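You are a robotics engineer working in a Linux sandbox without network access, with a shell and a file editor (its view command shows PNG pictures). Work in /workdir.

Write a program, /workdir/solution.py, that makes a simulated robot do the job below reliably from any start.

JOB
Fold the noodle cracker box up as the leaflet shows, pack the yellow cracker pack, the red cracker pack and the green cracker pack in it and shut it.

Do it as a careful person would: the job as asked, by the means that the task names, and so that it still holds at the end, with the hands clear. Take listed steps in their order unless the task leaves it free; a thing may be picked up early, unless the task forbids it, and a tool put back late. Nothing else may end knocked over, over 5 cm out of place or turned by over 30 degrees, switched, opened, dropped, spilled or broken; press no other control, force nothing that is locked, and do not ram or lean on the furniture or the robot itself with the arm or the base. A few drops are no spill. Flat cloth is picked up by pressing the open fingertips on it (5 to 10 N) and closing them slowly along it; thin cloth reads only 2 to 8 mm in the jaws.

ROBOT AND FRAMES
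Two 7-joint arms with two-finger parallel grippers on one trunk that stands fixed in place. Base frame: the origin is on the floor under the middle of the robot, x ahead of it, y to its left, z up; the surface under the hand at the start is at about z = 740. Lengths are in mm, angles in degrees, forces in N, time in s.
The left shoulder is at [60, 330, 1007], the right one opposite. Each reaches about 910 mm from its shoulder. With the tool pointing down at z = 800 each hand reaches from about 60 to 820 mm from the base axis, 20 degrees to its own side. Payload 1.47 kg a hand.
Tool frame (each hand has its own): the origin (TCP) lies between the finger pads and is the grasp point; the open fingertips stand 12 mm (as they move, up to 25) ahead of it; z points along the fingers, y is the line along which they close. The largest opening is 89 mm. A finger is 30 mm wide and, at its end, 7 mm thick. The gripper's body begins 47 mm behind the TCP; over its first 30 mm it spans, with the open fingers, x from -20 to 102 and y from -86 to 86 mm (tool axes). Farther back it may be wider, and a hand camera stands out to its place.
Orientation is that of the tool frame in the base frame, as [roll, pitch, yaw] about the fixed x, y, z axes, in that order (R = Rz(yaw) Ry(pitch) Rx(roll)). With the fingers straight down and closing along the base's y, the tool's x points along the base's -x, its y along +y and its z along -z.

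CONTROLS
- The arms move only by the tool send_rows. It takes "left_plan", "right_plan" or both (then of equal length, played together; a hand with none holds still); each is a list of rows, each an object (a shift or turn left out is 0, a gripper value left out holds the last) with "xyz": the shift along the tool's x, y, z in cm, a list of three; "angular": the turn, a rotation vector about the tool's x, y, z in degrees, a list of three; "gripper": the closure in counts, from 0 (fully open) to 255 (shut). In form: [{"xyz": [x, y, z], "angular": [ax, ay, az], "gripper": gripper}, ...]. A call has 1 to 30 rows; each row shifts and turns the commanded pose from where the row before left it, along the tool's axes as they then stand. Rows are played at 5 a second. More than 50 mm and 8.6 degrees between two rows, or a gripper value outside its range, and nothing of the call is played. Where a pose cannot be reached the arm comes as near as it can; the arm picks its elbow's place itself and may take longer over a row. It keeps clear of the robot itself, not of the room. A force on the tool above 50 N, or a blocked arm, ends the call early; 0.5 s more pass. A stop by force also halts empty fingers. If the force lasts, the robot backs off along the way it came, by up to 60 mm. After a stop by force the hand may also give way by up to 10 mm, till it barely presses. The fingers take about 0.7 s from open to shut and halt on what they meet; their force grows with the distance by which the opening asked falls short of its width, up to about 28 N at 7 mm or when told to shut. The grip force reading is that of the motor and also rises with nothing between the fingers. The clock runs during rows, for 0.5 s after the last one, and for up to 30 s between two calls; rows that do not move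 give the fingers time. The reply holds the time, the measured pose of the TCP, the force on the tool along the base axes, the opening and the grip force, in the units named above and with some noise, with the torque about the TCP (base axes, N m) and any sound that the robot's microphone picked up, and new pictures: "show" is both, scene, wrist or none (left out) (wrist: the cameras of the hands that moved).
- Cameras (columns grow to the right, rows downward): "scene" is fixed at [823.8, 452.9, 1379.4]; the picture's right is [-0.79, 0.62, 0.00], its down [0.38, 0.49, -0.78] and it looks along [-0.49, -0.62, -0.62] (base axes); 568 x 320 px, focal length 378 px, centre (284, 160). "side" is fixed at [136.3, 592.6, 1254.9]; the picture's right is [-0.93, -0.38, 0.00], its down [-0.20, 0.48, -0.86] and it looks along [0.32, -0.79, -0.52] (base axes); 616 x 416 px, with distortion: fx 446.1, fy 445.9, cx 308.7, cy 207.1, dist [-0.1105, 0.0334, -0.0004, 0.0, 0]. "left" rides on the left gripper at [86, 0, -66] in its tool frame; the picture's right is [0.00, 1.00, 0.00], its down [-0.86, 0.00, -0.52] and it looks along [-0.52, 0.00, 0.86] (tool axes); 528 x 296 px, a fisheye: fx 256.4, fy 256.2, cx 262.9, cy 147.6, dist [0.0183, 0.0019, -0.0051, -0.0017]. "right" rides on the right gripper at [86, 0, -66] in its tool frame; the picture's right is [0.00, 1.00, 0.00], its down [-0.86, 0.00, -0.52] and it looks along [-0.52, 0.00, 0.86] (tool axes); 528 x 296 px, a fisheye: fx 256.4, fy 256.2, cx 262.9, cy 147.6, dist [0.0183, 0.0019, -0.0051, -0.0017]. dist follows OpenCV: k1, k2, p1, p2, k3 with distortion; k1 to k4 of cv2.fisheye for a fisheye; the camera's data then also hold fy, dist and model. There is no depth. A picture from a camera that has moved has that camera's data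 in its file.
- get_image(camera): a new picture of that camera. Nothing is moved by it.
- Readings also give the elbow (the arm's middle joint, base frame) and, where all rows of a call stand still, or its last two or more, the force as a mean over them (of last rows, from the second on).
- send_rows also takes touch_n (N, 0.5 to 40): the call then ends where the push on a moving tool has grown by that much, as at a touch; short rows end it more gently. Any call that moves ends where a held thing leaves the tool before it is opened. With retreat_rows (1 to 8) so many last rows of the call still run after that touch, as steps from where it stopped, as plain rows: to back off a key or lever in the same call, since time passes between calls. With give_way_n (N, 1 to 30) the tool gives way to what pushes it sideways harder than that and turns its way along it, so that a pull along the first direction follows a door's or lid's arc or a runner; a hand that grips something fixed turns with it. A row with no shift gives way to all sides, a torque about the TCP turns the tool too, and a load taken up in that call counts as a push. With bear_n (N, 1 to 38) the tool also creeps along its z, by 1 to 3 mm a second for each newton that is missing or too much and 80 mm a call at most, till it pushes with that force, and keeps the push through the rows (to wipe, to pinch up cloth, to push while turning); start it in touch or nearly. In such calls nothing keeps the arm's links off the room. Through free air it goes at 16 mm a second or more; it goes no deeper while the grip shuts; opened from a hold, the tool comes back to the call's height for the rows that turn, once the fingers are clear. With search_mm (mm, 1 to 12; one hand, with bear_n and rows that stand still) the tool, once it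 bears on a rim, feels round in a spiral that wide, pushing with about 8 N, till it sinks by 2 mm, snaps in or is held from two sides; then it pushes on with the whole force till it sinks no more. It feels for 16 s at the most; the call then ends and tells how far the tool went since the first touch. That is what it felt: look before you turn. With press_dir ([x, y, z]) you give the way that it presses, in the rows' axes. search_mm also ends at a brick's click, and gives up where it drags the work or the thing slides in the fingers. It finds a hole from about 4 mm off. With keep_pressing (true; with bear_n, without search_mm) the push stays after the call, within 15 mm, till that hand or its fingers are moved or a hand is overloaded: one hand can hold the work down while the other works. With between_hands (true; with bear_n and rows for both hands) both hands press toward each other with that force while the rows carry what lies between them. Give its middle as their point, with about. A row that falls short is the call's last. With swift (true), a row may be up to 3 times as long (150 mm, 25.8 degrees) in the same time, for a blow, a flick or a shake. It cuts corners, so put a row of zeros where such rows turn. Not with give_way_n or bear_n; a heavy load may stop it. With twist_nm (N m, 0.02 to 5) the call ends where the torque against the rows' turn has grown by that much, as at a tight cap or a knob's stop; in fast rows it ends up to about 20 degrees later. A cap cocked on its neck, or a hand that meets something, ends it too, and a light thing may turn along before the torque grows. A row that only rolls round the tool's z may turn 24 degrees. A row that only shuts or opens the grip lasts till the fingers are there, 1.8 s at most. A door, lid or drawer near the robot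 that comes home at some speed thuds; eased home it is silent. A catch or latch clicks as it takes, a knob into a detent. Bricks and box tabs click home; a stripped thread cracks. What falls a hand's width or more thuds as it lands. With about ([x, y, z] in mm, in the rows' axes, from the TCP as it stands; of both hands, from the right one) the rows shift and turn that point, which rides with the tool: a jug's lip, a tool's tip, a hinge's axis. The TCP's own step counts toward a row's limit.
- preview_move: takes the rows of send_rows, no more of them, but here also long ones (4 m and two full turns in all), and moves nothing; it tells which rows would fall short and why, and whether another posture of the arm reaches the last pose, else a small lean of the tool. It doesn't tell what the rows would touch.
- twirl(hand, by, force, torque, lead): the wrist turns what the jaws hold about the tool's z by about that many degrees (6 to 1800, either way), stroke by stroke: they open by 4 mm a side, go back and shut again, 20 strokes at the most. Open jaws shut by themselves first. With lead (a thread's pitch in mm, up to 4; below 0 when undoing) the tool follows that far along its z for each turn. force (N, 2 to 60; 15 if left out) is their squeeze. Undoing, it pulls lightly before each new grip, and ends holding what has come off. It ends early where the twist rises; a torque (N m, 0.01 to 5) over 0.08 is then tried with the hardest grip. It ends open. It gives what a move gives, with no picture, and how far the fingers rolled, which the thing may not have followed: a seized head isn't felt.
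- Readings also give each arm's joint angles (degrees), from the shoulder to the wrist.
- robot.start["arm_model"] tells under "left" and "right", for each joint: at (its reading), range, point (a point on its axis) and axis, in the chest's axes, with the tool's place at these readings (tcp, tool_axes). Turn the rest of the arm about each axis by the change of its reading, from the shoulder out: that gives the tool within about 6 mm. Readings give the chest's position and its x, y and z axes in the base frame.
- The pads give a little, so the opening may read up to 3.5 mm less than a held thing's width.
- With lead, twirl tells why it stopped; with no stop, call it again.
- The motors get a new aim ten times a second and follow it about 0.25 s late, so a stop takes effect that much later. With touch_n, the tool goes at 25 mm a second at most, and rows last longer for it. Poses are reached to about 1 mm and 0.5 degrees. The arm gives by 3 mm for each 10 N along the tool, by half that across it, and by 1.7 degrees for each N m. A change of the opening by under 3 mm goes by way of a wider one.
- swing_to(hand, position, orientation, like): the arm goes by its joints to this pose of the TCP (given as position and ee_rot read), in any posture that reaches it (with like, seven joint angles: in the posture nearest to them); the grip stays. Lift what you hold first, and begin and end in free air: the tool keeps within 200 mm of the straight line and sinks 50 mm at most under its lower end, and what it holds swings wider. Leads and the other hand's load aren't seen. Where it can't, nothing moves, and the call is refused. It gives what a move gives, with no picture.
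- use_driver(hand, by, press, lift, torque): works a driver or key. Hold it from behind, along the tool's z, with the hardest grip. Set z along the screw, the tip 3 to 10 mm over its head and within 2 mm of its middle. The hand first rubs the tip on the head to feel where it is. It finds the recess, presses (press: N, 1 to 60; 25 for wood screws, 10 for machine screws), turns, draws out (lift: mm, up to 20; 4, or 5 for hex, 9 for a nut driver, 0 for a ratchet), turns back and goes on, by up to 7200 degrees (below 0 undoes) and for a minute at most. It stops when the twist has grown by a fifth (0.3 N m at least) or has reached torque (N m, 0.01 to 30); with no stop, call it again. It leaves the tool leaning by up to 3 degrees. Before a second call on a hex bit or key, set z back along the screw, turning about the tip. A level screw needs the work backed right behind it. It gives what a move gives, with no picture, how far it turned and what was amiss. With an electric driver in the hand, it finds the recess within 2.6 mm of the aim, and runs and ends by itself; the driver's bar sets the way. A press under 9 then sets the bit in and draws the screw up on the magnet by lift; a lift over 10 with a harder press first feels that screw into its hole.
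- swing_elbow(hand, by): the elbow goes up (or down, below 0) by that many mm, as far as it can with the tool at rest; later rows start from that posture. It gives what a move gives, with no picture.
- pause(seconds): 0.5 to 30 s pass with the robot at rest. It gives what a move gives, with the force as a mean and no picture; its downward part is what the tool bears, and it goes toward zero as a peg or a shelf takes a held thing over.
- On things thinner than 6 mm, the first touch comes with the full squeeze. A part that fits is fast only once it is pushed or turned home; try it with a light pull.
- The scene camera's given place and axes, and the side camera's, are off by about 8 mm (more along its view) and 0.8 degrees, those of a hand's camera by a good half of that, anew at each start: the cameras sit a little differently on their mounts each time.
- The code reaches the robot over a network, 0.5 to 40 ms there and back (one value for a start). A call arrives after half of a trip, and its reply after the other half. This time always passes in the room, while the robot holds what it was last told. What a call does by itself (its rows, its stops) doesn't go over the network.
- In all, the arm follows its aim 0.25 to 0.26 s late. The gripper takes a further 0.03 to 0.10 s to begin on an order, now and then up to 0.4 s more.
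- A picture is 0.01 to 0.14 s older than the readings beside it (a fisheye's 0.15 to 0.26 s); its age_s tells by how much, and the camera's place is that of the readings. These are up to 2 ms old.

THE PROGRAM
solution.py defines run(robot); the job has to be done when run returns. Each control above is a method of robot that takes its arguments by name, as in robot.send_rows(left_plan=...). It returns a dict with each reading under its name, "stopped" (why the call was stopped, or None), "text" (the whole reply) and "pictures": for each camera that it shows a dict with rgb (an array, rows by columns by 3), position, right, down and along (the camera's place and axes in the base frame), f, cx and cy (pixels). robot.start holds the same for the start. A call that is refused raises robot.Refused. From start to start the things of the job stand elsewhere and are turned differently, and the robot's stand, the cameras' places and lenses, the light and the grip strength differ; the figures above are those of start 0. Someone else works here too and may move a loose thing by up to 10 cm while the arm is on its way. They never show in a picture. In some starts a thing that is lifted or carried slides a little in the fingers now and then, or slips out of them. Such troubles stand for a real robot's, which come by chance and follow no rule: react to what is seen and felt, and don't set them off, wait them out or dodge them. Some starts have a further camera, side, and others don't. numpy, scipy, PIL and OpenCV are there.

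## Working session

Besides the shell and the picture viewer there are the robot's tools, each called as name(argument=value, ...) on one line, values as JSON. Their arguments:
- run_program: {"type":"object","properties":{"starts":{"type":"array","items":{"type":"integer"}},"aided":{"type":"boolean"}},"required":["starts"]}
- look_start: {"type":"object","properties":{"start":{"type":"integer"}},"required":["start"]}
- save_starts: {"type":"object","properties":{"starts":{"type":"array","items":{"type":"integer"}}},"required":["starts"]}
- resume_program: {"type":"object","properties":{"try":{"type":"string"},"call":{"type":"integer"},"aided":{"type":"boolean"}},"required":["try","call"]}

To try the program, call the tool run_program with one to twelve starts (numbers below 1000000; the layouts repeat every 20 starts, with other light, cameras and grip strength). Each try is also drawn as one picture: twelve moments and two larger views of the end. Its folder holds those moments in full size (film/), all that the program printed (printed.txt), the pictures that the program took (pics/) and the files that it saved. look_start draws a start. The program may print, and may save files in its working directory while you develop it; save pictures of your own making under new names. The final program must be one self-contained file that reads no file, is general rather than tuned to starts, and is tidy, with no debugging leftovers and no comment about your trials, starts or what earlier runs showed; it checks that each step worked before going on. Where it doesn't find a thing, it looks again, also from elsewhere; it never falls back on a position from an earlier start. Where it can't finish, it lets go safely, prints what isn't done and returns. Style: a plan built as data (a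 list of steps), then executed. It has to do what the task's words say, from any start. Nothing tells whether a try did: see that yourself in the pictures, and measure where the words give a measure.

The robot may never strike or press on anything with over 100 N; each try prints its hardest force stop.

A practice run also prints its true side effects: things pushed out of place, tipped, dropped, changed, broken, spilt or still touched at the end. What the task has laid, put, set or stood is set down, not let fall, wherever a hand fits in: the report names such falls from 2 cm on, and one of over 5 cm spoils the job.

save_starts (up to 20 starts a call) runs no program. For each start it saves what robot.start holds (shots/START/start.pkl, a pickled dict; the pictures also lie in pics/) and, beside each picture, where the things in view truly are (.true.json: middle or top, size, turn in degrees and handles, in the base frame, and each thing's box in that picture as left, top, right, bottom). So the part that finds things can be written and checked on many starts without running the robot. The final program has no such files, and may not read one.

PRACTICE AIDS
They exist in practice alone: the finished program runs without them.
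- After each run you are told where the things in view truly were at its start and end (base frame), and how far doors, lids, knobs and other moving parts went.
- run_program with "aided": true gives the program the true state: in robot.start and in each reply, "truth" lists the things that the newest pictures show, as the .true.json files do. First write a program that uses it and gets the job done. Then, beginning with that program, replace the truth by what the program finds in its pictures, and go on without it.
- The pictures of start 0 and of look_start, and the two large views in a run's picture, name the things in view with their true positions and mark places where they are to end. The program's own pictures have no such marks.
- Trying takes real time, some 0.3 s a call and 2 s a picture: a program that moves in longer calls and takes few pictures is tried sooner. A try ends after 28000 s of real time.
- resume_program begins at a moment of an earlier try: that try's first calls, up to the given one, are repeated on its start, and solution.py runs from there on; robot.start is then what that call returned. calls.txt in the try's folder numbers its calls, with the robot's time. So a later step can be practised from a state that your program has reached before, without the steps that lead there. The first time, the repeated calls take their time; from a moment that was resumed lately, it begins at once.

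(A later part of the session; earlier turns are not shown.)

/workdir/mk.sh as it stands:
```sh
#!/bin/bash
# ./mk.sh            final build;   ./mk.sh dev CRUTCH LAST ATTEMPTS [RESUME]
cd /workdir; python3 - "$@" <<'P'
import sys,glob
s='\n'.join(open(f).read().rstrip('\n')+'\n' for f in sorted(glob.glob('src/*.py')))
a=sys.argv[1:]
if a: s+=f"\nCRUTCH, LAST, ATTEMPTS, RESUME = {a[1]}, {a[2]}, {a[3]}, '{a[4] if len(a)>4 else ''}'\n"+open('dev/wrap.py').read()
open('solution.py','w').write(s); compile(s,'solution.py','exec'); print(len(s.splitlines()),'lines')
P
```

run_program(starts=[1,3,6,11,13,14,16,18], aided=true)

```text
start 1: the program ran to its end; ended at 1039 s after 767 calls; force stops 0; side effects: none; picture: runs/083_start1/film.png
truly, at the start (base frame, mm): noodle cracker box middle [388.0, -211.0, 741.0], turned -177.0 degrees; yellow cracker pack middle [407.0, 53.0, 750.0], turned 23.0 degrees; noodle cracker box inside top [388.0, -213.0, 743.0], turned -177.0 degrees; red cracker pack middle [385.0, 191.0, 750.0], turned -15.0 degrees; green cracker pack middle [566.0, 61.0, 750.0], turned -132.0 degrees; bamboo slat middle [405.0, 292.0, 756.0], turned 0.0 degrees; dowel cap middle [550.0, 330.0, 749.0], turned 90.0 degrees; bamboo slat middle [405.0, 346.0, 756.0], turned 0.0 degrees; dowel cap middle [605.0, 330.0, 749.0], turned 90.0 degrees; dowel cap middle [550.0, 385.0, 749.0], turned 90.0 degrees; bamboo slat middle [405.0, 400.0, 756.0], turned 0.0 degrees; dowel cap middle [605.0, 385.0, 749.0], turned 90.0 degrees; bamboo slat middle [405.0, 454.0, 756.0], turned 0.0 degrees; noodle cracker box front wall middle [382.0, -101.0, 741.0], turned to -0.0 degrees (shut 90.0, open 0.0); noodle cracker box left side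 middle [513.0, -205.0, 741.0], turned to 0.0 degrees (shut 90.0, open 0.0); noodle cracker box wall top middle [380.0, -73.0, 741.0], turned to -0.0 degrees (shut 90.0, open 0.0)
truly, at the end (base frame, mm): noodle cracker box middle [401.0, -122.0, 741.0], turned -174.0 degrees; yellow cracker pack middle [346.0, -131.0, 753.0], turned 95.0 degrees; noodle cracker box inside top [402.0, -124.0, 743.0], turned -174.0 degrees; red cracker pack middle [459.0, -118.0, 753.0], turned -83.0 degrees; green cracker pack middle [400.0, -126.0, 753.0], turned -84.0 degrees; noodle cracker box lid flap middle [422.0, -329.0, 907.0], turned to 98.3 degrees (shut 90.0, open 0.0); noodle cracker box lid middle [419.0, -297.0, 833.0], turned to 20.0 degrees (shut 90.0, open 0.0); noodle cracker box right lid wing middle [310.0, -299.0, 844.0], turned to 51.0 degrees (shut 90.0, open 0.0); noodle cracker box left lid wing middle [526.0, -277.0, 844.0], turned to 51.9 degrees (shut 90.0, open 0.0); noodle cracker box wall top middle [393.0, -39.0, 790.0], turned to 82.0 degrees (shut 90.0, open 0.0); noodle cracker box inner wall middle [393.0, -43.0, 767.0], turned to 97.1 degrees (shut 90.0, open 0.0); noodle cracker box front wall middle [393.0, -36.0, 766.0], turned to 89.5 degrees (shut 90.0, open 0.0); noodle cracker box right side middle [301.0, -133.0, 766.0], turned to 90.9 degrees (shut 90.0, open 0.0); noodle cracker box left side middle [502.0, -112.0, 766.0], turned to 90.9 degrees (shut 90.0, open 0.0); noodle cracker box right back ear middle [336.0, -214.0, 765.0], turned to 87.9 degrees (shut 90.0, open 0.0); noodle cracker box left back ear middle [484.0, -199.0, 765.0], turned to 87.8 degrees (shut 90.0, open 0.0)
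truly, parts that move: noodle cracker box front wall turns from 90 (shut) to 0 (open) degrees: -0 at the start, -0.1 to 90.7 on the way, 89.5 at the end; noodle cracker box left side turns from 90 (shut) to 0 (open) degrees: 0 at the start, 0 to 158 on the way, 90.9 at the end; noodle cracker box wall top turns from 90 (shut) to 0 (open) degrees: -0 at the start, -0.5 to 91.3 on the way, 82 at the end; noodle cracker box left front ear turns from 90 (shut) to 0 (open) degrees: -0 at the start, -69.1 to 164.9 on the way, 89.6 at the end; noodle cracker box inner wall turns from 90 (shut) to 0 (open) degrees: -0 at the start, -0 to 140.8 on the way, 97.1 at the end; noodle cracker box back wall turns from 90 (shut) to 0 (open) degrees: -0 at the start, -1.3 to 62.9 on the way, 33.1 at the end; noodle cracker box left back ear turns from 90 (shut) to 0 (open) degrees: 0 at the start, -69.1 to 167.1 on the way, 87.8 at the end; noodle cracker box right side turns from 90 (shut) to 0 (open) degrees: 0 at the start, 0 to 157.9 on the way, 90.9 at the end

start 3: the program ran to its end; ended at 1057 s after 791 calls; force stops 0; side effects: none; picture: runs/083_start3/film.png
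truly, at the start (base frame, mm): noodle cracker box middle [397.0, -180.0, 741.0], turned -180.0 degrees; yellow cracker pack middle [263.0, 73.0, 750.0], turned -82.0 degrees; noodle cracker box inside top [397.0, -182.0, 743.0], turned -180.0 degrees; red cracker pack middle [305.0, 209.0, 750.0], turned 159.0 degrees; green cracker pack middle [536.0, 189.0, 750.0], turned -54.0 degrees; noodle cracker box left side middle [523.0, -179.0, 741.0], turned to 0.0 degrees (shut 90.0, open 0.0); noodle cracker box front wall middle [397.0, -70.0, 741.0], turned to -0.0 degrees (shut 90.0, open 0.0); noodle cracker box back wall middle [398.0, -291.0, 741.0], turned to -0.0 degrees (shut 90.0, open 0.0); noodle cracker box wall top middle [396.0, -42.0, 741.0], turned to -0.0 degrees (shut 90.0, open 0.0); noodle cracker box left front ear middle [522.0, -67.0, 741.0], turned to -0.0 degrees (shut 90.0, open 0.0); noodle cracker box left back ear middle [524.0, -289.0, 741.0], turned to 0.0 degrees (shut 90.0, open 0.0); noodle cracker box right side middle [272.0, -181.0, 741.0], turned to 0.0 degrees (shut 90.0, open 0.0); noodle cracker box inner wall middle [396.0, -15.0, 741.0], turned to -0.0 degrees (shut 90.0, open 0.0); bamboo slat middle [355.0, 292.0, 756.0], turned 0.0 degrees; noodle cracker box right front ear middle [271.0, -69.0, 741.0], turned to -0.0 degrees (shut 90.0, open 0.0); noodle cracker box right back ear middle [273.0, -292.0, 741.0], turned to 0.0 degrees (shut 90.0, open 0.0)
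truly, at the end (base frame, mm): noodle cracker box middle [399.0, -105.0, 741.0], turned -175.0 degrees; yellow cracker pack middle [343.0, -113.0, 753.0], turned -84.0 degrees; noodle cracker box inside top [399.0, -107.0, 743.0], turned -175.0 degrees; red cracker pack middle [455.0, -103.0, 753.0], turned 92.0 degrees; green cracker pack middle [400.0, -109.0, 753.0], turned -85.0 degrees; noodle cracker box lid flap middle [417.0, -308.0, 910.0], turned to 98.1 degrees (shut 90.0, open 0.0); noodle cracker box lid middle [414.0, -278.0, 835.0], turned to 19.1 degrees (shut 90.0, open 0.0); noodle cracker box right lid wing middle [305.0, -278.0, 846.0], turned to 50.8 degrees (shut 90.0, open 0.0); noodle cracker box left lid wing middle [521.0, -259.0, 846.0], turned to 52.7 degrees (shut 90.0, open 0.0); noodle cracker box wall top middle [392.0, -22.0, 790.0], turned to 82.4 degrees (shut 90.0, open 0.0); noodle cracker box inner wall middle [393.0, -26.0, 767.0], turned to 96.6 degrees (shut 90.0, open 0.0); noodle cracker box front wall middle [392.0, -19.0, 766.0], turned to 89.5 degrees (shut 90.0, open 0.0); noodle cracker box right side middle [299.0, -114.0, 766.0], turned to 90.8 degrees (shut 90.0, open 0.0); noodle cracker box left side middle [500.0, -97.0, 766.0], turned to 90.9 degrees (shut 90.0, open 0.0); noodle cracker box right back ear middle [333.0, -195.0, 765.0], turned to 89.2 degrees (shut 90.0, open 0.0); noodle cracker box left back ear middle [480.0, -183.0, 765.0], turned to 87.4 degrees (shut 90.0, open 0.0)
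truly, parts that move: noodle cracker box left side turns from 90 (shut) to 0 (open) degrees: 0 at the start, 0 to 157.8 on the way, 90.9 at the end; noodle cracker box front wall turns from 90 (shut) to 0 (open) degrees: -0 at the start, -0.1 to 90.7 on the way, 89.5 at the end; noodle cracker box back wall turns from 90 (shut) to 0 (open) degrees: -0 at the start, -1.1 to 61.6 on the way, 35.1 at the end; noodle cracker box wall top turns from 90 (shut) to 0 (open) degrees: -0 at the start, -0.4 to 90.9 on the way, 82.4 at the end; noodle cracker box left front ear turns from 90 (shut) to 0 (open) degrees: -0 at the start, -68.4 to 168.4 on the way, 89.6 at the end; noodle cracker box left back ear turns from 90 (shut) to 0 (open) degrees: 0 at the start, -68.3 to 165.9 on the way, 87.4 at the end; noodle cracker box right side turns from 90 (shut) to 0 (open) degrees: 0 at the start, 0 to 157.3 on the way, 90.8 at the end; noodle cracker box inner wall turns from 90 (shut) to 0 (open) degrees: -0 at the start, -0 to 140.3 on the way, 96.6 at the end

start 6: the program ran to its end; ended at 1107 s after 816 calls; force stops 0; side effects: none; picture: runs/083_start6/film.png
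truly, at the start (base frame, mm): noodle cracker box middle [472.0, -82.0, 741.0], turned 170.0 degrees; yellow cracker pack middle [319.0, 173.0, 750.0], turned 17.0 degrees; noodle cracker box inside top [472.0, -83.0, 743.0], turned 170.0 degrees; red cracker pack middle [379.0, 285.0, 750.0], turned -4.0 degrees; green cracker pack middle [598.0, 301.0, 750.0], turned -51.0 degrees; noodle cracker box back wall middle [452.0, -191.0, 741.0], turned to -0.0 degrees (shut 90.0, open 0.0); bamboo slat middle [405.0, 392.0, 756.0], turned 0.0 degrees; noodle cracker box right side middle [348.0, -59.0, 741.0], turned to 0.0 degrees (shut 90.0, open 0.0); noodle cracker box right back ear middle [329.0, -168.0, 741.0], turned to 0.0 degrees (shut 90.0, open 0.0); noodle cracker box front wall middle [492.0, 27.0, 741.0], turned to -0.0 degrees (shut 90.0, open 0.0); noodle cracker box left side middle [595.0, -104.0, 741.0], turned to 0.0 degrees (shut 90.0, open 0.0); noodle cracker box left back ear middle [576.0, -212.0, 741.0], turned to 0.0 degrees (shut 90.0, open 0.0); bamboo slat middle [405.0, 446.0, 756.0], turned 0.0 degrees; noodle cracker box wall top middle [496.0, 54.0, 741.0], turned to -0.0 degrees (shut 90.0, open 0.0); box leaflet middle [728.0, -107.0, 873.0], turned -98.0 degrees; noodle cracker box right front ear middle [368.0, 52.0, 741.0], turned to -0.0 degrees (shut 90.0, open 0.0)
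truly, at the end (base frame, mm): noodle cracker box middle [400.0, -52.0, 741.0], turned -175.0 degrees; yellow cracker pack middle [344.0, -59.0, 753.0], turned 98.0 degrees; noodle cracker box inside top [400.0, -53.0, 743.0], turned -175.0 degrees; red cracker pack middle [456.0, -49.0, 753.0], turned -87.0 degrees; green cracker pack middle [402.0, -54.0, 753.0], turned -85.0 degrees; noodle cracker box lid flap middle [418.0, -258.0, 907.0], turned to 98.5 degrees (shut 90.0, open 0.0); noodle cracker box lid middle [416.0, -227.0, 833.0], turned to 20.0 degrees (shut 90.0, open 0.0); noodle cracker box right lid wing middle [306.0, -227.0, 844.0], turned to 50.7 degrees (shut 90.0, open 0.0); noodle cracker box left lid wing middle [523.0, -207.0, 844.0], turned to 52.6 degrees (shut 90.0, open 0.0); noodle cracker box wall top middle [392.0, 31.0, 790.0], turned to 82.7 degrees (shut 90.0, open 0.0); noodle cracker box inner wall middle [393.0, 28.0, 767.0], turned to 96.4 degrees (shut 90.0, open 0.0); noodle cracker box front wall middle [392.0, 35.0, 766.0], turned to 89.5 degrees (shut 90.0, open 0.0); noodle cracker box left side middle [501.0, -43.0, 766.0], turned to 90.8 degrees (shut 90.0, open 0.0); noodle cracker box right side middle [299.0, -61.0, 766.0], turned to 90.8 degrees (shut 90.0, open 0.0); noodle cracker box left back ear middle [481.0, -128.0, 765.0], turned to 89.0 degrees (shut 90.0, open 0.0); noodle cracker box left front ear middle [464.0, 38.0, 765.0], turned to 89.6 degrees (shut 90.0, open 0.0)
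truly, parts that move: noodle cracker box back wall turns from 90 (shut) to 0 (open) degrees: -0 at the start, -1 to 62.2 on the way, 33 at the end; noodle cracker box right side turns from 90 (shut) to 0 (open) degrees: 0 at the start, -0.1 to 157.8 on the way, 90.8 at the end; noodle cracker box right back ear turns from 90 (shut) to 0 (open) degrees: 0 at the start, -68.9 to 165 on the way, 87.6 at the end; noodle cracker box front wall turns from 90 (shut) to 0 (open) degrees: -0 at the start, -0.1 to 90.7 on the way, 89.5 at the end; noodle cracker box left side turns from 90 (shut) to 0 (open) degrees: 0 at the start, 0 to 157.5 on the way, 90.8 at the end; noodle cracker box left back ear turns from 90 (shut) to 0 (open) degrees: 0 at the start, -67.2 to 164.8 on the way, 89 at the end; noodle cracker box wall top turns from 90 (shut) to 0 (open) degrees: -0 at the start, -0.4 to 90.8 on the way, 82.7 at the end; noodle cracker box right front ear turns from 90 (shut) to 0 (open) degrees: -0 at the start, -68.9 to 165.1 on the way, 89.6 at the end

start 11: the program ran to its end; ended at 1028 s after 756 calls; force stops 0; side effects: none; picture: runs/083_start11/film.png
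truly, at the start (base frame, mm): noodle cracker box middle [437.0, -174.0, 741.0], turned 170.0 degrees; yellow cracker pack middle [398.0, 75.0, 750.0], turned -178.0 degrees; noodle cracker box inside top [436.0, -176.0, 743.0], turned 170.0 degrees; red cracker pack middle [385.0, 222.0, 750.0], turned 165.0 degrees; green cracker pack middle [568.0, 142.0, 750.0], turned 18.0 degrees; bamboo slat middle [405.0, 292.0, 756.0], turned 0.0 degrees; dowel cap middle [550.0, 330.0, 749.0], turned 90.0 degrees; bamboo slat middle [405.0, 346.0, 756.0], turned 0.0 degrees; dowel cap middle [605.0, 330.0, 749.0], turned 90.0 degrees; noodle cracker box back wall middle [418.0, -283.0, 741.0], turned to -0.0 degrees (shut 90.0, open 0.0); noodle cracker box right side middle [313.0, -152.0, 741.0], turned to 0.0 degrees (shut 90.0, open 0.0); noodle cracker box front wall middle [456.0, -65.0, 741.0], turned to -0.0 degrees (shut 90.0, open 0.0); dowel cap middle [550.0, 385.0, 749.0], turned 90.0 degrees; noodle cracker box left side middle [561.0, -196.0, 741.0], turned to 0.0 degrees (shut 90.0, open 0.0); noodle cracker box wall top middle [461.0, -38.0, 741.0], turned to -0.0 degrees (shut 90.0, open 0.0); bamboo slat middle [405.0, 400.0, 756.0], turned 0.0 degrees
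truly, at the end (base frame, mm): noodle cracker box middle [403.0, -89.0, 741.0], turned -176.0 degrees; yellow cracker pack middle [347.0, -95.0, 753.0], turned -84.0 degrees; noodle cracker box inside top [403.0, -90.0, 743.0], turned -176.0 degrees; red cracker pack middle [459.0, -87.0, 753.0], turned 93.0 degrees; green cracker pack middle [402.0, -92.0, 753.0], turned 94.0 degrees; noodle cracker box lid flap middle [417.0, -278.0, 917.0], turned to 99.4 degrees (shut 90.0, open 0.0); noodle cracker box lid middle [415.0, -255.0, 840.0], turned to 23.8 degrees (shut 90.0, open 0.0); noodle cracker box right lid wing middle [306.0, -253.0, 850.0], turned to 51.1 degrees (shut 90.0, open 0.0); noodle cracker box left lid wing middle [522.0, -236.0, 850.0], turned to 53.0 degrees (shut 90.0, open 0.0); noodle cracker box wall top middle [396.0, -5.0, 790.0], turned to 82.8 degrees (shut 90.0, open 0.0); noodle cracker box inner wall middle [397.0, -9.0, 767.0], turned to 96.2 degrees (shut 90.0, open 0.0); noodle cracker box front wall middle [396.0, -2.0, 766.0], turned to 89.5 degrees (shut 90.0, open 0.0); noodle cracker box left side middle [504.0, -81.0, 766.0], turned to 90.7 degrees (shut 90.0, open 0.0); noodle cracker box right side middle [302.0, -96.0, 766.0], turned to 90.8 degrees (shut 90.0, open 0.0); noodle cracker box left front ear middle [468.0, 0.0, 765.0], turned to 89.6 degrees (shut 90.0, open 0.0); noodle cracker box right front ear middle [325.0, -11.0, 765.0], turned to 89.6 degrees (shut 90.0, open 0.0)
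truly, parts that move: noodle cracker box back wall turns from 90 (shut) to 0 (open) degrees: -0 at the start, -1.5 to 62.4 on the way, 35.6 at the end; noodle cracker box right side turns from 90 (shut) to 0 (open) degrees: 0 at the start, -0.1 to 158.3 on the way, 90.8 at the end; noodle cracker box front wall turns from 90 (shut) to 0 (open) degrees: -0 at the start, -0.1 to 90.7 on the way, 89.5 at the end; noodle cracker box left side turns from 90 (shut) to 0 (open) degrees: 0 at the start, 0 to 157.8 on the way, 90.7 at the end; noodle cracker box wall top turns from 90 (shut) to 0 (open) degrees: -0 at the start, -4.6 to 91 on the way, 82.8 at the end; noodle cracker box right back ear turns from 90 (shut) to 0 (open) degrees: 0 at the start, -70.3 to 166.9 on the way, 86.7 at the end; noodle cracker box right front ear turns from 90 (shut) to 0 (open) degrees: -0 at the start, -70.4 to 165.6 on the way, 89.6 at the end; noodle cracker box left back ear turns from 90 (shut) to 0 (open) degrees: 0 at the start, -68.1 to 163.3 on the way, 86.6 at the end

start 13: the program ran to its end; ended at 1066 s after 783 calls; force stops 0; side effects: none; picture: runs/083_start13/film.png
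truly, at the start (base frame, mm): noodle cracker box middle [404.0, -216.0, 741.0], turned -158.0 degrees; yellow cracker pack middle [351.0, 81.0, 750.0], turned 90.0 degrees; noodle cracker box inside top [404.0, -217.0, 743.0], turned -158.0 degrees; red cracker pack middle [474.0, 85.0, 750.0], turned -102.0 degrees; green cracker pack middle [282.0, 88.0, 750.0], turned -91.0 degrees; noodle cracker box back wall middle [446.0, -318.0, 741.0], turned to -0.0 degrees (shut 90.0, open 0.0); noodle cracker box front wall middle [362.0, -113.0, 741.0], turned to -0.0 degrees (shut 90.0, open 0.0); noodle cracker box left side middle [520.0, -168.0, 741.0], turned to 0.0 degrees (shut 90.0, open 0.0); noodle cracker box right side middle [288.0, -264.0, 741.0], turned to 0.0 degrees (shut 90.0, open 0.0); noodle cracker box wall top middle [351.0, -88.0, 741.0], turned to -0.0 degrees (shut 90.0, open 0.0); noodle cracker box left back ear middle [562.0, -270.0, 741.0], turned to 0.0 degrees (shut 90.0, open 0.0); noodle cracker box left front ear middle [477.0, -64.0, 741.0], turned to -0.0 degrees (shut 90.0, open 0.0); noodle cracker box inner wall middle [341.0, -63.0, 741.0], turned to -0.0 degrees (shut 90.0, open 0.0); noodle cracker box right back ear middle [330.0, -366.0, 741.0], turned to 0.0 degrees (shut 90.0, open 0.0); noodle cracker box right front ear middle [245.0, -160.0, 741.0], turned to -0.0 degrees (shut 90.0, open 0.0); bamboo slat middle [405.0, 192.0, 756.0], turned 0.0 degrees
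truly, at the end (base frame, mm): noodle cracker box middle [398.0, -118.0, 741.0], turned -176.0 degrees; yellow cracker pack middle [339.0, -127.0, 753.0], turned 96.0 degrees; noodle cracker box inside top [398.0, -120.0, 743.0], turned -176.0 degrees; red cracker pack middle [452.0, -115.0, 753.0], turned -85.0 degrees; green cracker pack middle [399.0, -124.0, 753.0], turned -86.0 degrees; noodle cracker box lid flap middle [412.0, -330.0, 904.0], turned to 98.1 degrees (shut 90.0, open 0.0); noodle cracker box lid middle [410.0, -296.0, 831.0], turned to 19.4 degrees (shut 90.0, open 0.0); noodle cracker box right lid wing middle [301.0, -295.0, 842.0], turned to 49.4 degrees (shut 90.0, open 0.0); noodle cracker box left lid wing middle [517.0, -279.0, 842.0], turned to 52.9 degrees (shut 90.0, open 0.0); noodle cracker box wall top middle [392.0, -35.0, 790.0], turned to 83.1 degrees (shut 90.0, open 0.0); noodle cracker box inner wall middle [392.0, -39.0, 767.0], turned to 96.0 degrees (shut 90.0, open 0.0); noodle cracker box front wall middle [392.0, -32.0, 766.0], turned to 89.4 degrees (shut 90.0, open 0.0); noodle cracker box left side middle [499.0, -111.0, 766.0], turned to 90.7 degrees (shut 90.0, open 0.0); noodle cracker box right side middle [297.0, -125.0, 766.0], turned to 90.8 degrees (shut 90.0, open 0.0); noodle cracker box left back ear middle [478.0, -197.0, 765.0], turned to 88.2 degrees (shut 90.0, open 0.0); noodle cracker box left front ear middle [464.0, -30.0, 765.0], turned to 89.6 degrees (shut 90.0, open 0.0)
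truly, parts that move: noodle cracker box back wall turns from 90 (shut) to 0 (open) degrees: -0 at the start, -1.3 to 61.1 on the way, 32 at the end; noodle cracker box front wall turns from 90 (shut) to 0 (open) degrees: -0 at the start, -0.1 to 90.6 on the way, 89.4 at the end; noodle cracker box left side turns from 90 (shut) to 0 (open) degrees: 0 at the start, 0 to 155.5 on the way, 90.7 at the end; noodle cracker box right side turns from 90 (shut) to 0 (open) degrees: 0 at the start, 0 to 157.6 on the way, 90.8 at the end; noodle cracker box wall top turns from 90 (shut) to 0 (open) degrees: -0 at the start, -0.9 to 90.9 on the way, 83.1 at the end; noodle cracker box left back ear turns from 90 (shut) to 0 (open) degrees: 0 at the start, -60.4 to 164.5 on the way, 88.2 at the end; noodle cracker box left front ear turns from 90 (shut) to 0 (open) degrees: -0 at the start, -60.5 to 166 on the way, 89.6 at the end; noodle cracker box inner wall turns from 90 (shut) to 0 (open) degrees: -0 at the start, -0 to 140.4 on the way, 96 at the end

start 14: the program ran to its end; ended at 1088 s after 805 calls; force stops 0; side effects: none; picture: runs/083_start14/film.png
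truly, at the start (base frame, mm): noodle cracker box middle [487.0, -130.0, 741.0], turned 171.0 degrees; yellow cracker pack middle [330.0, 119.0, 750.0], turned -5.0 degrees; noodle cracker box inside top [486.0, -132.0, 743.0], turned 171.0 degrees; red cracker pack middle [374.0, 245.0, 750.0], turned 128.0 degrees; green cracker pack middle [598.0, 181.0, 750.0], turned -95.0 degrees; bamboo slat middle [405.0, 342.0, 756.0], turned 0.0 degrees; bamboo slat middle [405.0, 396.0, 756.0], turned 0.0 degrees; dowel cap middle [550.0, 380.0, 749.0], turned 90.0 degrees; bamboo slat middle [405.0, 450.0, 756.0], turned 0.0 degrees; dowel cap middle [605.0, 380.0, 749.0], turned 90.0 degrees; dowel cap middle [550.0, 435.0, 749.0], turned 90.0 degrees; dowel cap middle [605.0, 435.0, 749.0], turned 90.0 degrees; bamboo slat middle [405.0, 504.0, 756.0], turned 0.0 degrees; noodle cracker box right side middle [362.0, -112.0, 741.0], turned to 0.0 degrees (shut 90.0, open 0.0); noodle cracker box back wall middle [470.0, -240.0, 741.0], turned to -0.0 degrees (shut 90.0, open 0.0); noodle cracker box right back ear middle [346.0, -221.0, 741.0], turned to 0.0 degrees (shut 90.0, open 0.0)
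truly, at the end (base frame, mm): noodle cracker box middle [399.0, -57.0, 741.0], turned -175.0 degrees; yellow cracker pack middle [334.0, -65.0, 753.0], turned -85.0 degrees; noodle cracker box inside top [400.0, -58.0, 743.0], turned -175.0 degrees; red cracker pack middle [464.0, -52.0, 753.0], turned 95.0 degrees; green cracker pack middle [394.0, 26.0, 802.0], turned -85.0 degrees; noodle cracker box lid flap middle [416.0, -256.0, 912.0], turned to 98.8 degrees (shut 90.0, open 0.0); noodle cracker box lid middle [414.0, -228.0, 837.0], turned to 20.6 degrees (shut 90.0, open 0.0); noodle cracker box right lid wing middle [304.0, -227.0, 847.0], turned to 50.1 degrees (shut 90.0, open 0.0); noodle cracker box left lid wing middle [522.0, -209.0, 847.0], turned to 49.7 degrees (shut 90.0, open 0.0); noodle cracker box wall top middle [392.0, 27.0, 790.0], turned to 82.1 degrees (shut 90.0, open 0.0); noodle cracker box back wall middle [408.0, -163.0, 755.0], turned to 35.2 degrees (shut 90.0, open 0.0); noodle cracker box right back ear middle [333.0, -147.0, 765.0], turned to 87.4 degrees (shut 90.0, open 0.0); noodle cracker box left back ear middle [481.0, -135.0, 765.0], turned to 86.6 degrees (shut 90.0, open 0.0); noodle cracker box left front ear middle [464.0, 33.0, 765.0], turned to 89.6 degrees (shut 90.0, open 0.0); noodle cracker box inner wall middle [393.0, 23.0, 767.0], turned to 97.0 degrees (shut 90.0, open 0.0); noodle cracker box front wall middle [392.0, 30.0, 766.0], turned to 89.5 degrees (shut 90.0, open 0.0)
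truly, parts that move: noodle cracker box right side turns from 90 (shut) to 0 (open) degrees: 0 at the start, 0 to 156.2 on the way, 90.7 at the end; noodle cracker box back wall turns from 90 (shut) to 0 (open) degrees: -0 at the start, -1 to 61.2 on the way, 35.2 at the end; noodle cracker box right back ear turns from 90 (shut) to 0 (open) degrees: 0 at the start, -63.8 to 165.6 on the way, 87.4 at the end; noodle cracker box front wall turns from 90 (shut) to 0 (open) degrees: -0 at the start, -0.1 to 90.7 on the way, 89.5 at the end; noodle cracker box right front ear turns from 90 (shut) to 0 (open) degrees: -0 at the start, -63.8 to 165.6 on the way, 89.6 at the end; noodle cracker box left side turns from 90 (shut) to 0 (open) degrees: 0 at the start, -0.1 to 158.1 on the way, 90.7 at the end; noodle cracker box wall top turns from 90 (shut) to 0 (open) degrees: -0 at the start, -0.5 to 90.7 on the way, 82.1 at the end; noodle cracker box left back ear turns from 90 (shut) to 0 (open) degrees: 0 at the start, -69.5 to 164.7 on the way, 86.6 at the end

start 16: the program ran to its end; ended at 1085 s after 776 calls; force stops 0; side effects: none; picture: runs/083_start16/film.png
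truly, at the start (base frame, mm): noodle cracker box middle [454.0, -158.0, 741.0], turned -159.0 degrees; yellow cracker pack middle [389.0, 67.0, 750.0], turned -162.0 degrees; noodle cracker box inside top [455.0, -160.0, 743.0], turned -159.0 degrees; red cracker pack middle [371.0, 185.0, 750.0], turned 14.0 degrees; green cracker pack middle [663.0, 72.0, 750.0], turned -121.0 degrees; box leaflet middle [764.0, -267.0, 873.0], turned -81.0 degrees; noodle cracker box lid middle [531.0, -361.0, 741.0], turned to 0.0 degrees (shut 90.0, open 0.0); noodle cracker box left lid wing middle [640.0, -323.0, 741.0], turned to 0.0 degrees (shut 90.0, open 0.0); noodle cracker box back wall middle [493.0, -262.0, 741.0], turned to -0.0 degrees (shut 90.0, open 0.0); noodle cracker box left back ear middle [611.0, -218.0, 741.0], turned to 0.0 degrees (shut 90.0, open 0.0); noodle cracker box lid flap middle [566.0, -456.0, 741.0], turned to 0.0 degrees (shut 90.0, open 0.0); noodle cracker box right lid wing middle [423.0, -405.0, 741.0], turned to 0.0 degrees (shut 90.0, open 0.0); noodle cracker box right back ear middle [376.0, -306.0, 741.0], turned to 0.0 degrees (shut 90.0, open 0.0); noodle cracker box left side middle [572.0, -114.0, 741.0], turned to 0.0 degrees (shut 90.0, open 0.0); bamboo slat middle [405.0, 292.0, 756.0], turned 0.0 degrees; bamboo slat middle [405.0, 346.0, 756.0], turned 0.0 degrees
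truly, at the end (base frame, mm): noodle cracker box middle [402.0, -98.0, 741.0], turned -176.0 degrees; yellow cracker pack middle [346.0, -106.0, 753.0], turned -84.0 degrees; noodle cracker box inside top [402.0, -99.0, 743.0], turned -176.0 degrees; red cracker pack middle [457.0, -97.0, 753.0], turned 96.0 degrees; green cracker pack middle [402.0, -101.0, 753.0], turned -86.0 degrees; noodle cracker box lid flap middle [417.0, -297.0, 912.0], turned to 98.7 degrees (shut 90.0, open 0.0); noodle cracker box lid middle [415.0, -269.0, 837.0], turned to 19.8 degrees (shut 90.0, open 0.0); noodle cracker box right lid wing middle [305.0, -267.0, 847.0], turned to 50.0 degrees (shut 90.0, open 0.0); noodle cracker box left lid wing middle [522.0, -251.0, 848.0], turned to 52.1 degrees (shut 90.0, open 0.0); noodle cracker box wall top middle [395.0, -14.0, 790.0], turned to 82.7 degrees (shut 90.0, open 0.0); noodle cracker box inner wall middle [396.0, -18.0, 767.0], turned to 96.3 degrees (shut 90.0, open 0.0); noodle cracker box front wall middle [395.0, -11.0, 766.0], turned to 89.5 degrees (shut 90.0, open 0.0); noodle cracker box right side middle [301.0, -105.0, 766.0], turned to 90.7 degrees (shut 90.0, open 0.0); noodle cracker box left side middle [503.0, -90.0, 766.0], turned to 90.7 degrees (shut 90.0, open 0.0); noodle cracker box right back ear middle [334.0, -188.0, 765.0], turned to 86.9 degrees (shut 90.0, open 0.0); noodle cracker box left back ear middle [482.0, -176.0, 765.0], turned to 87.1 degrees (shut 90.0, open 0.0)
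truly, parts that move: noodle cracker box lid turns from 90 (shut) to 0 (open) degrees: 0 at the start, -0.4 to 47.5 on the way, 19.8 at the end; noodle cracker box left lid wing turns from 90 (shut) to 0 (open) degrees: 0 at the start, 0 to 102.1 on the way, 52.1 at the end; noodle cracker box back wall turns from 90 (shut) to 0 (open) degrees: -0 at the start, -1.4 to 62.1 on the way, 35.7 at the end; noodle cracker box left back ear turns from 90 (shut) to 0 (open) degrees: 0 at the start, -64.3 to 164.4 on the way, 87.1 at the end; noodle cracker box lid flap turns from 90 (shut) to 0 (open) degrees: 0 at the start, 0 to 169.6 on the way, 98.7 at the end; noodle cracker box right lid wing turns from 90 (shut) to 0 (open) degrees: 0 at the start, 0 to 99.3 on the way, 50 at the end; noodle cracker box right back ear turns from 90 (shut) to 0 (open) degrees: 0 at the start, -68 to 164.1 on the way, 86.9 at the end; noodle cracker box left side turns from 90 (shut) to 0 (open) degrees: 0 at the start, -0.1 to 156.6 on the way, 90.7 at the end

start 18: the program ran to its end; ended at 1053 s after 748 calls; force stops 0; side effects: none; picture: runs/083_start18/film.png
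truly, at the start (base frame, mm): noodle cracker box middle [442.0, -292.0, 741.0], turned 148.0 degrees; yellow cracker pack middle [344.0, 33.0, 750.0], turned 25.0 degrees; noodle cracker box inside top [441.0, -293.0, 743.0], turned 148.0 degrees; red cracker pack middle [386.0, 220.0, 750.0], turned 4.0 degrees; green cracker pack middle [566.0, -1.0, 750.0], turned -86.0 degrees; noodle cracker box left back ear middle [490.0, -451.0, 741.0], turned to 0.0 degrees (shut 90.0, open 0.0); noodle cracker box back wall middle [383.0, -386.0, 741.0], turned to -0.0 degrees (shut 90.0, open 0.0); noodle cracker box left side middle [549.0, -358.0, 741.0], turned to 0.0 degrees (shut 90.0, open 0.0); noodle cracker box left lid wing middle [425.0, -539.0, 741.0], turned to 0.0 degrees (shut 90.0, open 0.0); noodle cracker box lid middle [328.0, -476.0, 741.0], turned to -0.0 degrees (shut 90.0, open 0.0); noodle cracker box left front ear middle [608.0, -262.0, 741.0], turned to -0.0 degrees (shut 90.0, open 0.0); noodle cracker box front wall middle [500.0, -197.0, 741.0], turned to -0.0 degrees (shut 90.0, open 0.0); noodle cracker box right back ear middle [277.0, -319.0, 741.0], turned to 0.0 degrees (shut 90.0, open 0.0); noodle cracker box right side middle [335.0, -226.0, 741.0], turned to 0.0 degrees (shut 90.0, open 0.0); noodle cracker box wall top middle [514.0, -174.0, 741.0], turned to -0.0 degrees (shut 90.0, open 0.0); noodle cracker box right lid wing middle [228.0, -417.0, 741.0], turned to 0.0 degrees (shut 90.0, open 0.0)
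truly, at the end (base frame, mm): noodle cracker box middle [401.0, -138.0, 741.0], turned -176.0 degrees; yellow cracker pack middle [344.0, -145.0, 753.0], turned 97.0 degrees; noodle cracker box inside top [401.0, -139.0, 743.0], turned -176.0 degrees; red cracker pack middle [458.0, -137.0, 753.0], turned 92.0 degrees; green cracker pack middle [400.0, -141.0, 753.0], turned -86.0 degrees; noodle cracker box lid flap middle [414.0, -338.0, 912.0], turned to 98.7 degrees (shut 90.0, open 0.0); noodle cracker box lid middle [412.0, -310.0, 836.0], turned to 20.3 degrees (shut 90.0, open 0.0); noodle cracker box right lid wing middle [304.0, -307.0, 847.0], turned to 52.3 degrees (shut 90.0, open 0.0); noodle cracker box left lid wing middle [520.0, -292.0, 847.0], turned to 52.8 degrees (shut 90.0, open 0.0); noodle cracker box wall top middle [395.0, -54.0, 790.0], turned to 83.0 degrees (shut 90.0, open 0.0); noodle cracker box inner wall middle [395.0, -58.0, 767.0], turned to 96.0 degrees (shut 90.0, open 0.0); noodle cracker box front wall middle [395.0, -51.0, 766.0], turned to 89.4 degrees (shut 90.0, open 0.0); noodle cracker box right side middle [300.0, -145.0, 766.0], turned to 90.6 degrees (shut 90.0, open 0.0); noodle cracker box left side middle [502.0, -131.0, 766.0], turned to 90.1 degrees (shut 90.0, open 0.0); noodle cracker box right front ear middle [323.0, -59.0, 765.0], turned to 89.6 degrees (shut 90.0, open 0.0); noodle cracker box left front ear middle [467.0, -50.0, 765.0], turned to 89.6 degrees (shut 90.0, open 0.0)
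truly, parts that move: noodle cracker box left back ear turns from 90 (shut) to 0 (open) degrees: 0 at the start, -49.6 to 165.3 on the way, 87.5 at the end; noodle cracker box back wall turns from 90 (shut) to 0 (open) degrees: -0 at the start, -1.2 to 61.8 on the way, 35 at the end; noodle cracker box left side turns from 90 (shut) to 0 (open) degrees: 0 at the start, 0 to 152.4 on the way, 90.1 at the end; noodle cracker box left lid wing turns from 90 (shut) to 0 (open) degrees: 0 at the start, -0.7 to 104.9 on the way, 52.8 at the end; noodle cracker box lid turns from 90 (shut) to 0 (open) degrees: -0 at the start, -0.3 to 47.8 on the way, 20.3 at the end; noodle cracker box left front ear turns from 90 (shut) to 0 (open) degrees: -0 at the start, -49.6 to 166 on the way, 89.6 at the end; noodle cracker box front wall turns from 90 (shut) to 0 (open) degrees: -0 at the start, -0.1 to 90.6 on the way, 89.4 at the end; noodle cracker box right back ear turns from 90 (shut) to 0 (open) degrees: 0 at the start, -68.3 to 165.4 on the way, 87.4 at the end
```

```bash
cd /workdir; ./mk.sh; for s in 1 3 6 11 13 14 16 18; do echo "== $s"; sed -n '/^## 18/,$p' runs/083_start$s/log.txt | grep -E -A1 "carry_pack|OFFCENTRE|DROPPED|LEANING|^!!|REACH|LEANT" | grep -E "OFFCENTRE|DROPPED|LEANING|^!!|REACH|LEANT| fit .*share" | grep -v INJECTED | cut -c1-130; sed -n '1,/^## 18/p' runs/083_start$s/log.txt | grep '^!!'; done
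```

```text
1905 lines
== 1
OFFCENTRE yellow [-11.5  -3.5   0. ]
DROPPED yellow [-40.  100.5  72. ] [-40.  119.5  32. ] 0 tilt 32
  V57 LEANING yellow at[-41.6 114.   33.8] err[-6.6  1.3  1.8]-0.4 tilt32 pitch 32
  V58 fit yellow at[-41.9   9.5  41.5] err[ 3.5  1.1 -0.5]0.5 tilt15 share 0.81
DROPPED red [40.   7.6 48.4] [41.8 10.1  3. ] 2 tilt 0
  V66 LEANING red none true tilt 0
  V73 fit red at[38.8  8.8 41.5] err[-4.  -1.1 -0.5]0.3 tilt15 share 0.86
OFFCENTRE green [-14.8 -13.5   0. ]
DROPPED green [ 0.  81.1 75.3] [  0.5 109.   36. ] 0 tilt 38
  V84 LEANING green at[ -0.3 101.2  37.4] err[ 7.3 -1.3  1.4]1.1 tilt38 pitch 40
  V85 fit green at[-0.2  9.6 41.6] err[-4.6 -1.1 -0.4]-0.1 tilt17 share 0.85
!! The box is packed and shut.
== 3
DROPPED yellow [-40.   6.  48.] [-41.3  10.2   3. ] 0 tilt 0
  V60 LEANING yellow none true tilt 0
  V67 fit yellow at[-41.2   8.6  41.4] err[-2.8 -0.3 -0.6]-0.2 tilt15 share 0.75
!! Could not pack the red pack: the red pack is not in the fingers.
DROPPED red [40.  63.8 64.9] [42.1 61.8 39. ] 0 tilt 38
  V81 LEANING red at[41.3 66.9 39.4] err[5.3 0.9 0.4]-1.2 tilt38 pitch 40
  V82 fit red at[40.4 11.5 42.1] err[ 1.8 -0.5 -0.9]-1.8 tilt13 share 0.80
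  V90 fit green at[-1.5 11.6 42.1] err[-3.9  0.  -0.9]-0.4 tilt15 share 0.83
!! The box is packed and shut.
== 6
DROPPED yellow [-40.   6.  48.] [-41.2   9.3   3. ] -1 tilt 0
  V59 LEANING yellow none true tilt 0
  V66 fit yellow at[-39.6   9.5  41.7] err[ 5.9  0.8 -1.3]0.1 tilt15 share 0.74
  V71 fit red at[40.4  7.2 41.1] err[-5.6  0.2 -0.9]0.4 tilt15 share 0.74
DROPPED green [ 0.  41.3 61.3] [ 1.5 41.1 32. ] 0 tilt 29
  V82 LEANING green at[-0.4 46.3 30.7] err[-4.8 -1.3 -1.3]-0.1 tilt29 pitch 30
  V83 fit green at[-2.3 11.2 42. ] err[-4.6  0.  -1. ]0.5 tilt14 share 0.61
!! The box is packed and shut.
== 11
OFFCENTRE yellow [20.  -1.1 -0. ]
  V58 fit yellow at[-39.3   5.2  40.5] err[-21.    0.4   6.5]-0.5 tilt15 share 0.42
!! Could not pack the yellow pack: the yellow pack lies askew.
  V62 LEANING yellow none true tilt 0
  V66 fit yellow at[-39.8   7.5  41.1] err[-4.3 -0.2 -0.9]-0.3 tilt15 share 0.77
  V76 fit red at[40.8 10.4 41.9] err[ 4.8  0.  -0.1]-0.1 tilt15 share 0.92
  V84 fit green at[ 0.9 10.3 41.8] err[ 5.   0.5 -1.2]-0.1 tilt15 share 0.80
!! The box is packed and shut.
== 13
OFFCENTRE yellow [ -1. -12.   0.]
DROPPED yellow [-40.   10.1  49.1] [-38.2  19.4  27. ] 0 tilt 23
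  V57 LEANING yellow at[-37.8  23.1  27.6] err[ 3.2 -0.   0.6]2.0 tilt23 pitch 22
  V58 fit yellow at[-40.   12.4  42.3] err[2.4 0.4 1.3]-0.6 tilt17 share 0.82
OFFCENTRE red [ -5.6 -19.2   0. ]
!! Could not pack the red pack: stopped in row 11 (left hand): the held thing left the tool; the commanded pose is now the measure
  V65 LEANING red none true tilt 0
OFFCENTRE red [ -1. -12.   0.]
  V71 fit red at[41.9  3.7 40.1] err[12.2  1.3 -4.9]-2.4 tilt15 share 0.46
!! Could not pack the green pack: stopped in row 8 (left hand): the held thing left the tool; the commanded pose is now the measur
  V81 LEANING green none true tilt 0
  V85 fit green at[ 0.  11.9 42.2] err[-6.2 -0.5 -0.8]-0.1 tilt15 share 0.89
!! The box is packed and shut.
== 14
DROPPED yellow [-40.  173.   69.9] [-39.5 173.5   0. ] 1 tilt 0
  V58 LEANING yellow none true tilt 0
OFFCENTRE yellow [  0.2 -12.   -0. ]
  V62 fit yellow at[-40.7  -3.   38.3] err[-3.2 -1.7 -0.7]0.6 tilt15 share 0.79
OFFCENTRE red [-10.7  16.9  -0. ]
  V67 fit red at[38.5  7.6 41.2] err[23.5  1.8  4.2]0.8 tilt15 share 0.45
!! Could not pack the red pack: the red pack lies askew.
  V71 LEANING red none true tilt 0
  V75 fit red at[38.3  9.3 41.6] err[ 4.3  1.5 -2.4]0.7 tilt15 share 0.86
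OFFCENTRE green [ -3.5 -19.7   0. ]
!! Could not pack the green pack: the green pack is not in the fingers.
DROPPED green [ 0.  80.6 75.1] [ 1.6 82.9 52. ] 0 tilt 9
  V92 LEANING green none true tilt 8
!! Could not pack the green pack: the green pack is not to be seen.
  V101 LEANING green none true tilt 8
!! Could not pack the green pack: the green pack is not to be seen.
!! Not done: pack the green pack; draw the packs together.
== 16
OFFCENTRE yellow [11.7  2.9 -0. ]
DROPPED yellow [-40.   25.3  53. ] [-40.5  15.2   3. ] 1 tilt 0
  V60 LEANING yellow none true tilt 0
  V67 fit yellow at[-39.4   8.5  41.4] err[-5.8  0.4 -1.6]-0.9 tilt15 share 0.76
DROPPED red [ 40.  132.7  72. ] [ 40.8 137.   27. ] 0 tilt 27
  V75 LEANING red at[ 41.1 132.1  27.2] err[-4.7 -0.2  0.2]0.2 tilt27 pitch 26
  V76 fit red at[39.3 10.4 41.8] err[ 6.   0.6 -1.2]0.4 tilt14 share 0.77
OFFCENTRE green [ 7.   9.8 -0. ]
DROPPED green [ 0.  44.4 62.1] [ 1.  30.5 29. ] 0 tilt 26
  V87 LEANING green at[ 0.3 35.1 29. ] err[-4.4 -1.2  0. ]0.5 tilt26 pitch 26
  V88 fit green at[-1.1 11.1 42. ] err[-5.3 -0.7 -1. ]-0.2 tilt15 share 0.65
!! The box is packed and shut.
== 18
DROPPED yellow [-40.   6.  48.] [-40.6  10.3   3. ] -1 tilt 0
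  V58 LEANING yellow none true tilt 0
  V65 fit yellow at[-41.3   9.5  41.7] err[ 4.1  0.6 -0.3]-0.3 tilt15 share 0.69
DROPPED red [40.  82.6 71.8] [ 41.3 115.9  33. ] 0 tilt 34
  V73 LEANING red at[ 42.4 109.8  34.6] err[-6.4 -0.6  1.6]-0.7 tilt34 pitch 34
  V74 fit red at[39.2  9.8 41.6] err[ 3.7  0.3 -0.4]-0.1 tilt15 share 0.82
  V82 fit green at[-0.5 10.5 41.8] err[-1.7  0.3  0.8]-0.8 tilt15 share 0.88
!! The box is packed and shut.
```

```bash
cd /workdir; for s in 083_start3 083_start14 082_start17; do echo "== $s"; grep -B7 -A16 "is not in the fingers" runs/$s/log.txt | grep -E "grip_pack|straddle|lower|fit|find |!!|OFF|LEAN" | sed 's/WT[=?].*FL[=?][0-9]*//' | cut -c1-140; done; cat dev/vt.py | head -30
```

```text
== 083_start3
659  888 straddle_pa:1644 L[-64.4 320.9  55.1] F[ 0.3 -0.4 -0.4] w62 box[1.3 1.3]0 
660  889 straddle_pa:1644 L[-65.5 319.7  55. ] F[-0.4  0.1 -0.5] w62 box[1.3 1.3]0 
661  891 straddle_pa:1646 L[-64.5 318.7  15.2] F[-0.7 -0.   0.1] w62 box[1.3 1.3]0 
662  892 grip_pack:1659   L[-64.4 318.7  15.7] F[-0.1 -0.2  0.2] w55 box[1.3 1.3]0 
663  893 grip_pack:1660   L[-64.7 318.9   8.4] F[0.1 0.8 0.4] w55 box[1.3 1.3]0 
664  894 grip_pack:1661   L[-64.9 318.6   8.4] F[-0.2  0.1 -0.2] w44 box[1.3 1.3]0 
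665  896 grip_pack:1664   L[-64.9 319.    8.4] F[0.2 0.  0.1] w70 box[1.3 1.3]0 
!! Could not pack the red pack: the red pack is not in the fingers.
  V74 fit red at[-64.3 312.8   0. ] err[ 29.3 -79.4   0. ]21.1 tilt0 share 0.02
  V74 fit red at[-76.  227.1   0. ] err[-1.6  1.3  0. ]-0.6 tilt0 share 0.89
  V76 fit red at[-76.6 226.7   0. ] err[-1.1  2.2  0. ]-0.3 tilt0 share 0.88
== 083_start14
700  956 straddle_pa:1644 L[217.2 220.3  54.3] F[-0.8  0.2  0.3] w62 box[-0.8 -0.2]-0 
701  959 straddle_pa:1646 L[216.6 220.9  14.1] F[-0.6  0.7 -0.8] w62 box[-0.8 -0.2]-0 
OFFCENTRE green [ -3.5 -19.7   0. ]
702  960 grip_pack:1659   L[217.2 219.9  13.7] F[0.1 0.1 0.1] w55 box[-0.8 -0.2]-0 
703  961 grip_pack:1660   L[213.5 200.4   9.5] F[-0.5 -0.1 -0.5] w55 box[-0.8 -0.2]-0 
704  962 grip_pack:1661   L[213.5 200.6  10.2] F[-0.1  0.1  0. ] w44 box[-0.8 -0.2]-0 
705  964 grip_pack:1664   L[213.7 200.6  10.3] F[0.3 0.1 0.1] w70 box[-0.8 -0.2]-0 
!! Could not pack the green pack: the green pack is not in the fingers.
  V85 fit green at[216.1 215.1   0. ] err[15.3 74.4  0. ]2.1 tilt0 share 0.00
  V85 fit green at[144.5 245.7   0. ] err[ 0.6 -2.1  0. ]0.6 tilt0 share 0.95
== 082_start17
645  876 lower:1215       L[  4.6 135.6  39.5] F[-0.  -0.1  0.3] w62 box[ 0.5 -0.5]-0 
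646  877 grip_pack:1640   L[  4.6 135.   40.4] F[ 0.   0.1 -0.2] w55 box[ 0.5 -0.5]-0 
647  878 grip_pack:1641   L[  5.6 133.3  37.3] F[0.2 0.5 0. ] w55 box[ 0.5 -0.5]-0 
648  879 grip_pack:1642   L[  5.1 132.4  36.6] F[-0.1  0.2  0.2] w44 box[ 0.5 -0.5]-0 
649  880 grip_pack:1645   L[  4.7 133.3  36.9] F[0.  0.1 0.4] w70 box[ 0.5 -0.5]-0 
!! Could not pack the red pack: the red pack is not in the fingers.
  V70 LEANING red none true tilt 0
import sys,pickle,glob,time
exec(''.join(open('/workdir/src/'+f).read() for f in ('a_geom.py','b_model.py','c_vision.py')))
np.set_printoptions(suppress=True,precision=2,linewidth=200)
def load(run):
    "views of runs/<run>: dicts with view, F (believed frame), T (true frame), tf (true folds)"
    out=pickle.load(open(glob.glob(f'/workdir/runs/{run}')[0]+'/log.pkl','rb'))['views']
    for i,d in enumerate(out):
        p=dict(d['picture']); p['rgb']=cv2.imdecode(p['rgb'],1); d['view']=View(d['hand'],p,d['blobs'],d['mount']); d['i']=i; d['run']=run
        d['F']=Frame(*d['frame']); d['T']=d['tframe'] and Frame(*d['tframe'][:2],d['frame'][2],d['tframe'][3]); d['tf']={**d['folds'],**d['tfolds']}
    return out
def draw(v,fr,folds,sc=1.5,text='',dots=True):
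    im=cv2.resize(v.picture['rgb'],None,fx=sc,fy=sc,interpolation=cv2.INTER_CUBIC)
    e=match_edges(v,fr,folds,2.5)
    for p,o,k,u in zip(e.pixels,e.offsets,e.found,e.outer) if dots else (): cv2.circle(im,tuple(int(round(a*4)) for a in (p+0.5)*sc-0.5),5,((0,255,0) if u else (0,200,255)) if abs(o)<1.5 and k else (255,0,0) if u else (255,0,255),-1,cv2.LINE_AA,2)
    cv2.putText(im,text,(5,18),0,0.6,(0,255,255),2)
    return im
def sheet(ims,k=2):
    while len(ims)%k: ims.append(ims[0]*0)
    cv2.imwrite('/workdir/pics/v.png',np.vstack([np.hstack(ims[i:i+k]) for i in range(0,len(ims),k)])[...,::-1])
def show(*items,sc=1.4,k=2,dots=True):
    ims=[]; C={}
    for run,i in items:
        d=C.setdefault(run,None) or load(run); C[run]=d; d=d[i]
        f=fit_box([d['view']],d['T'],d['tf'],{},reaches=(4,2.5,2.5))
        ims.append(draw(d['view'],f.frame,d['tf'],sc,f'{run} V{i}',dots))
    sheet(ims,k)
```

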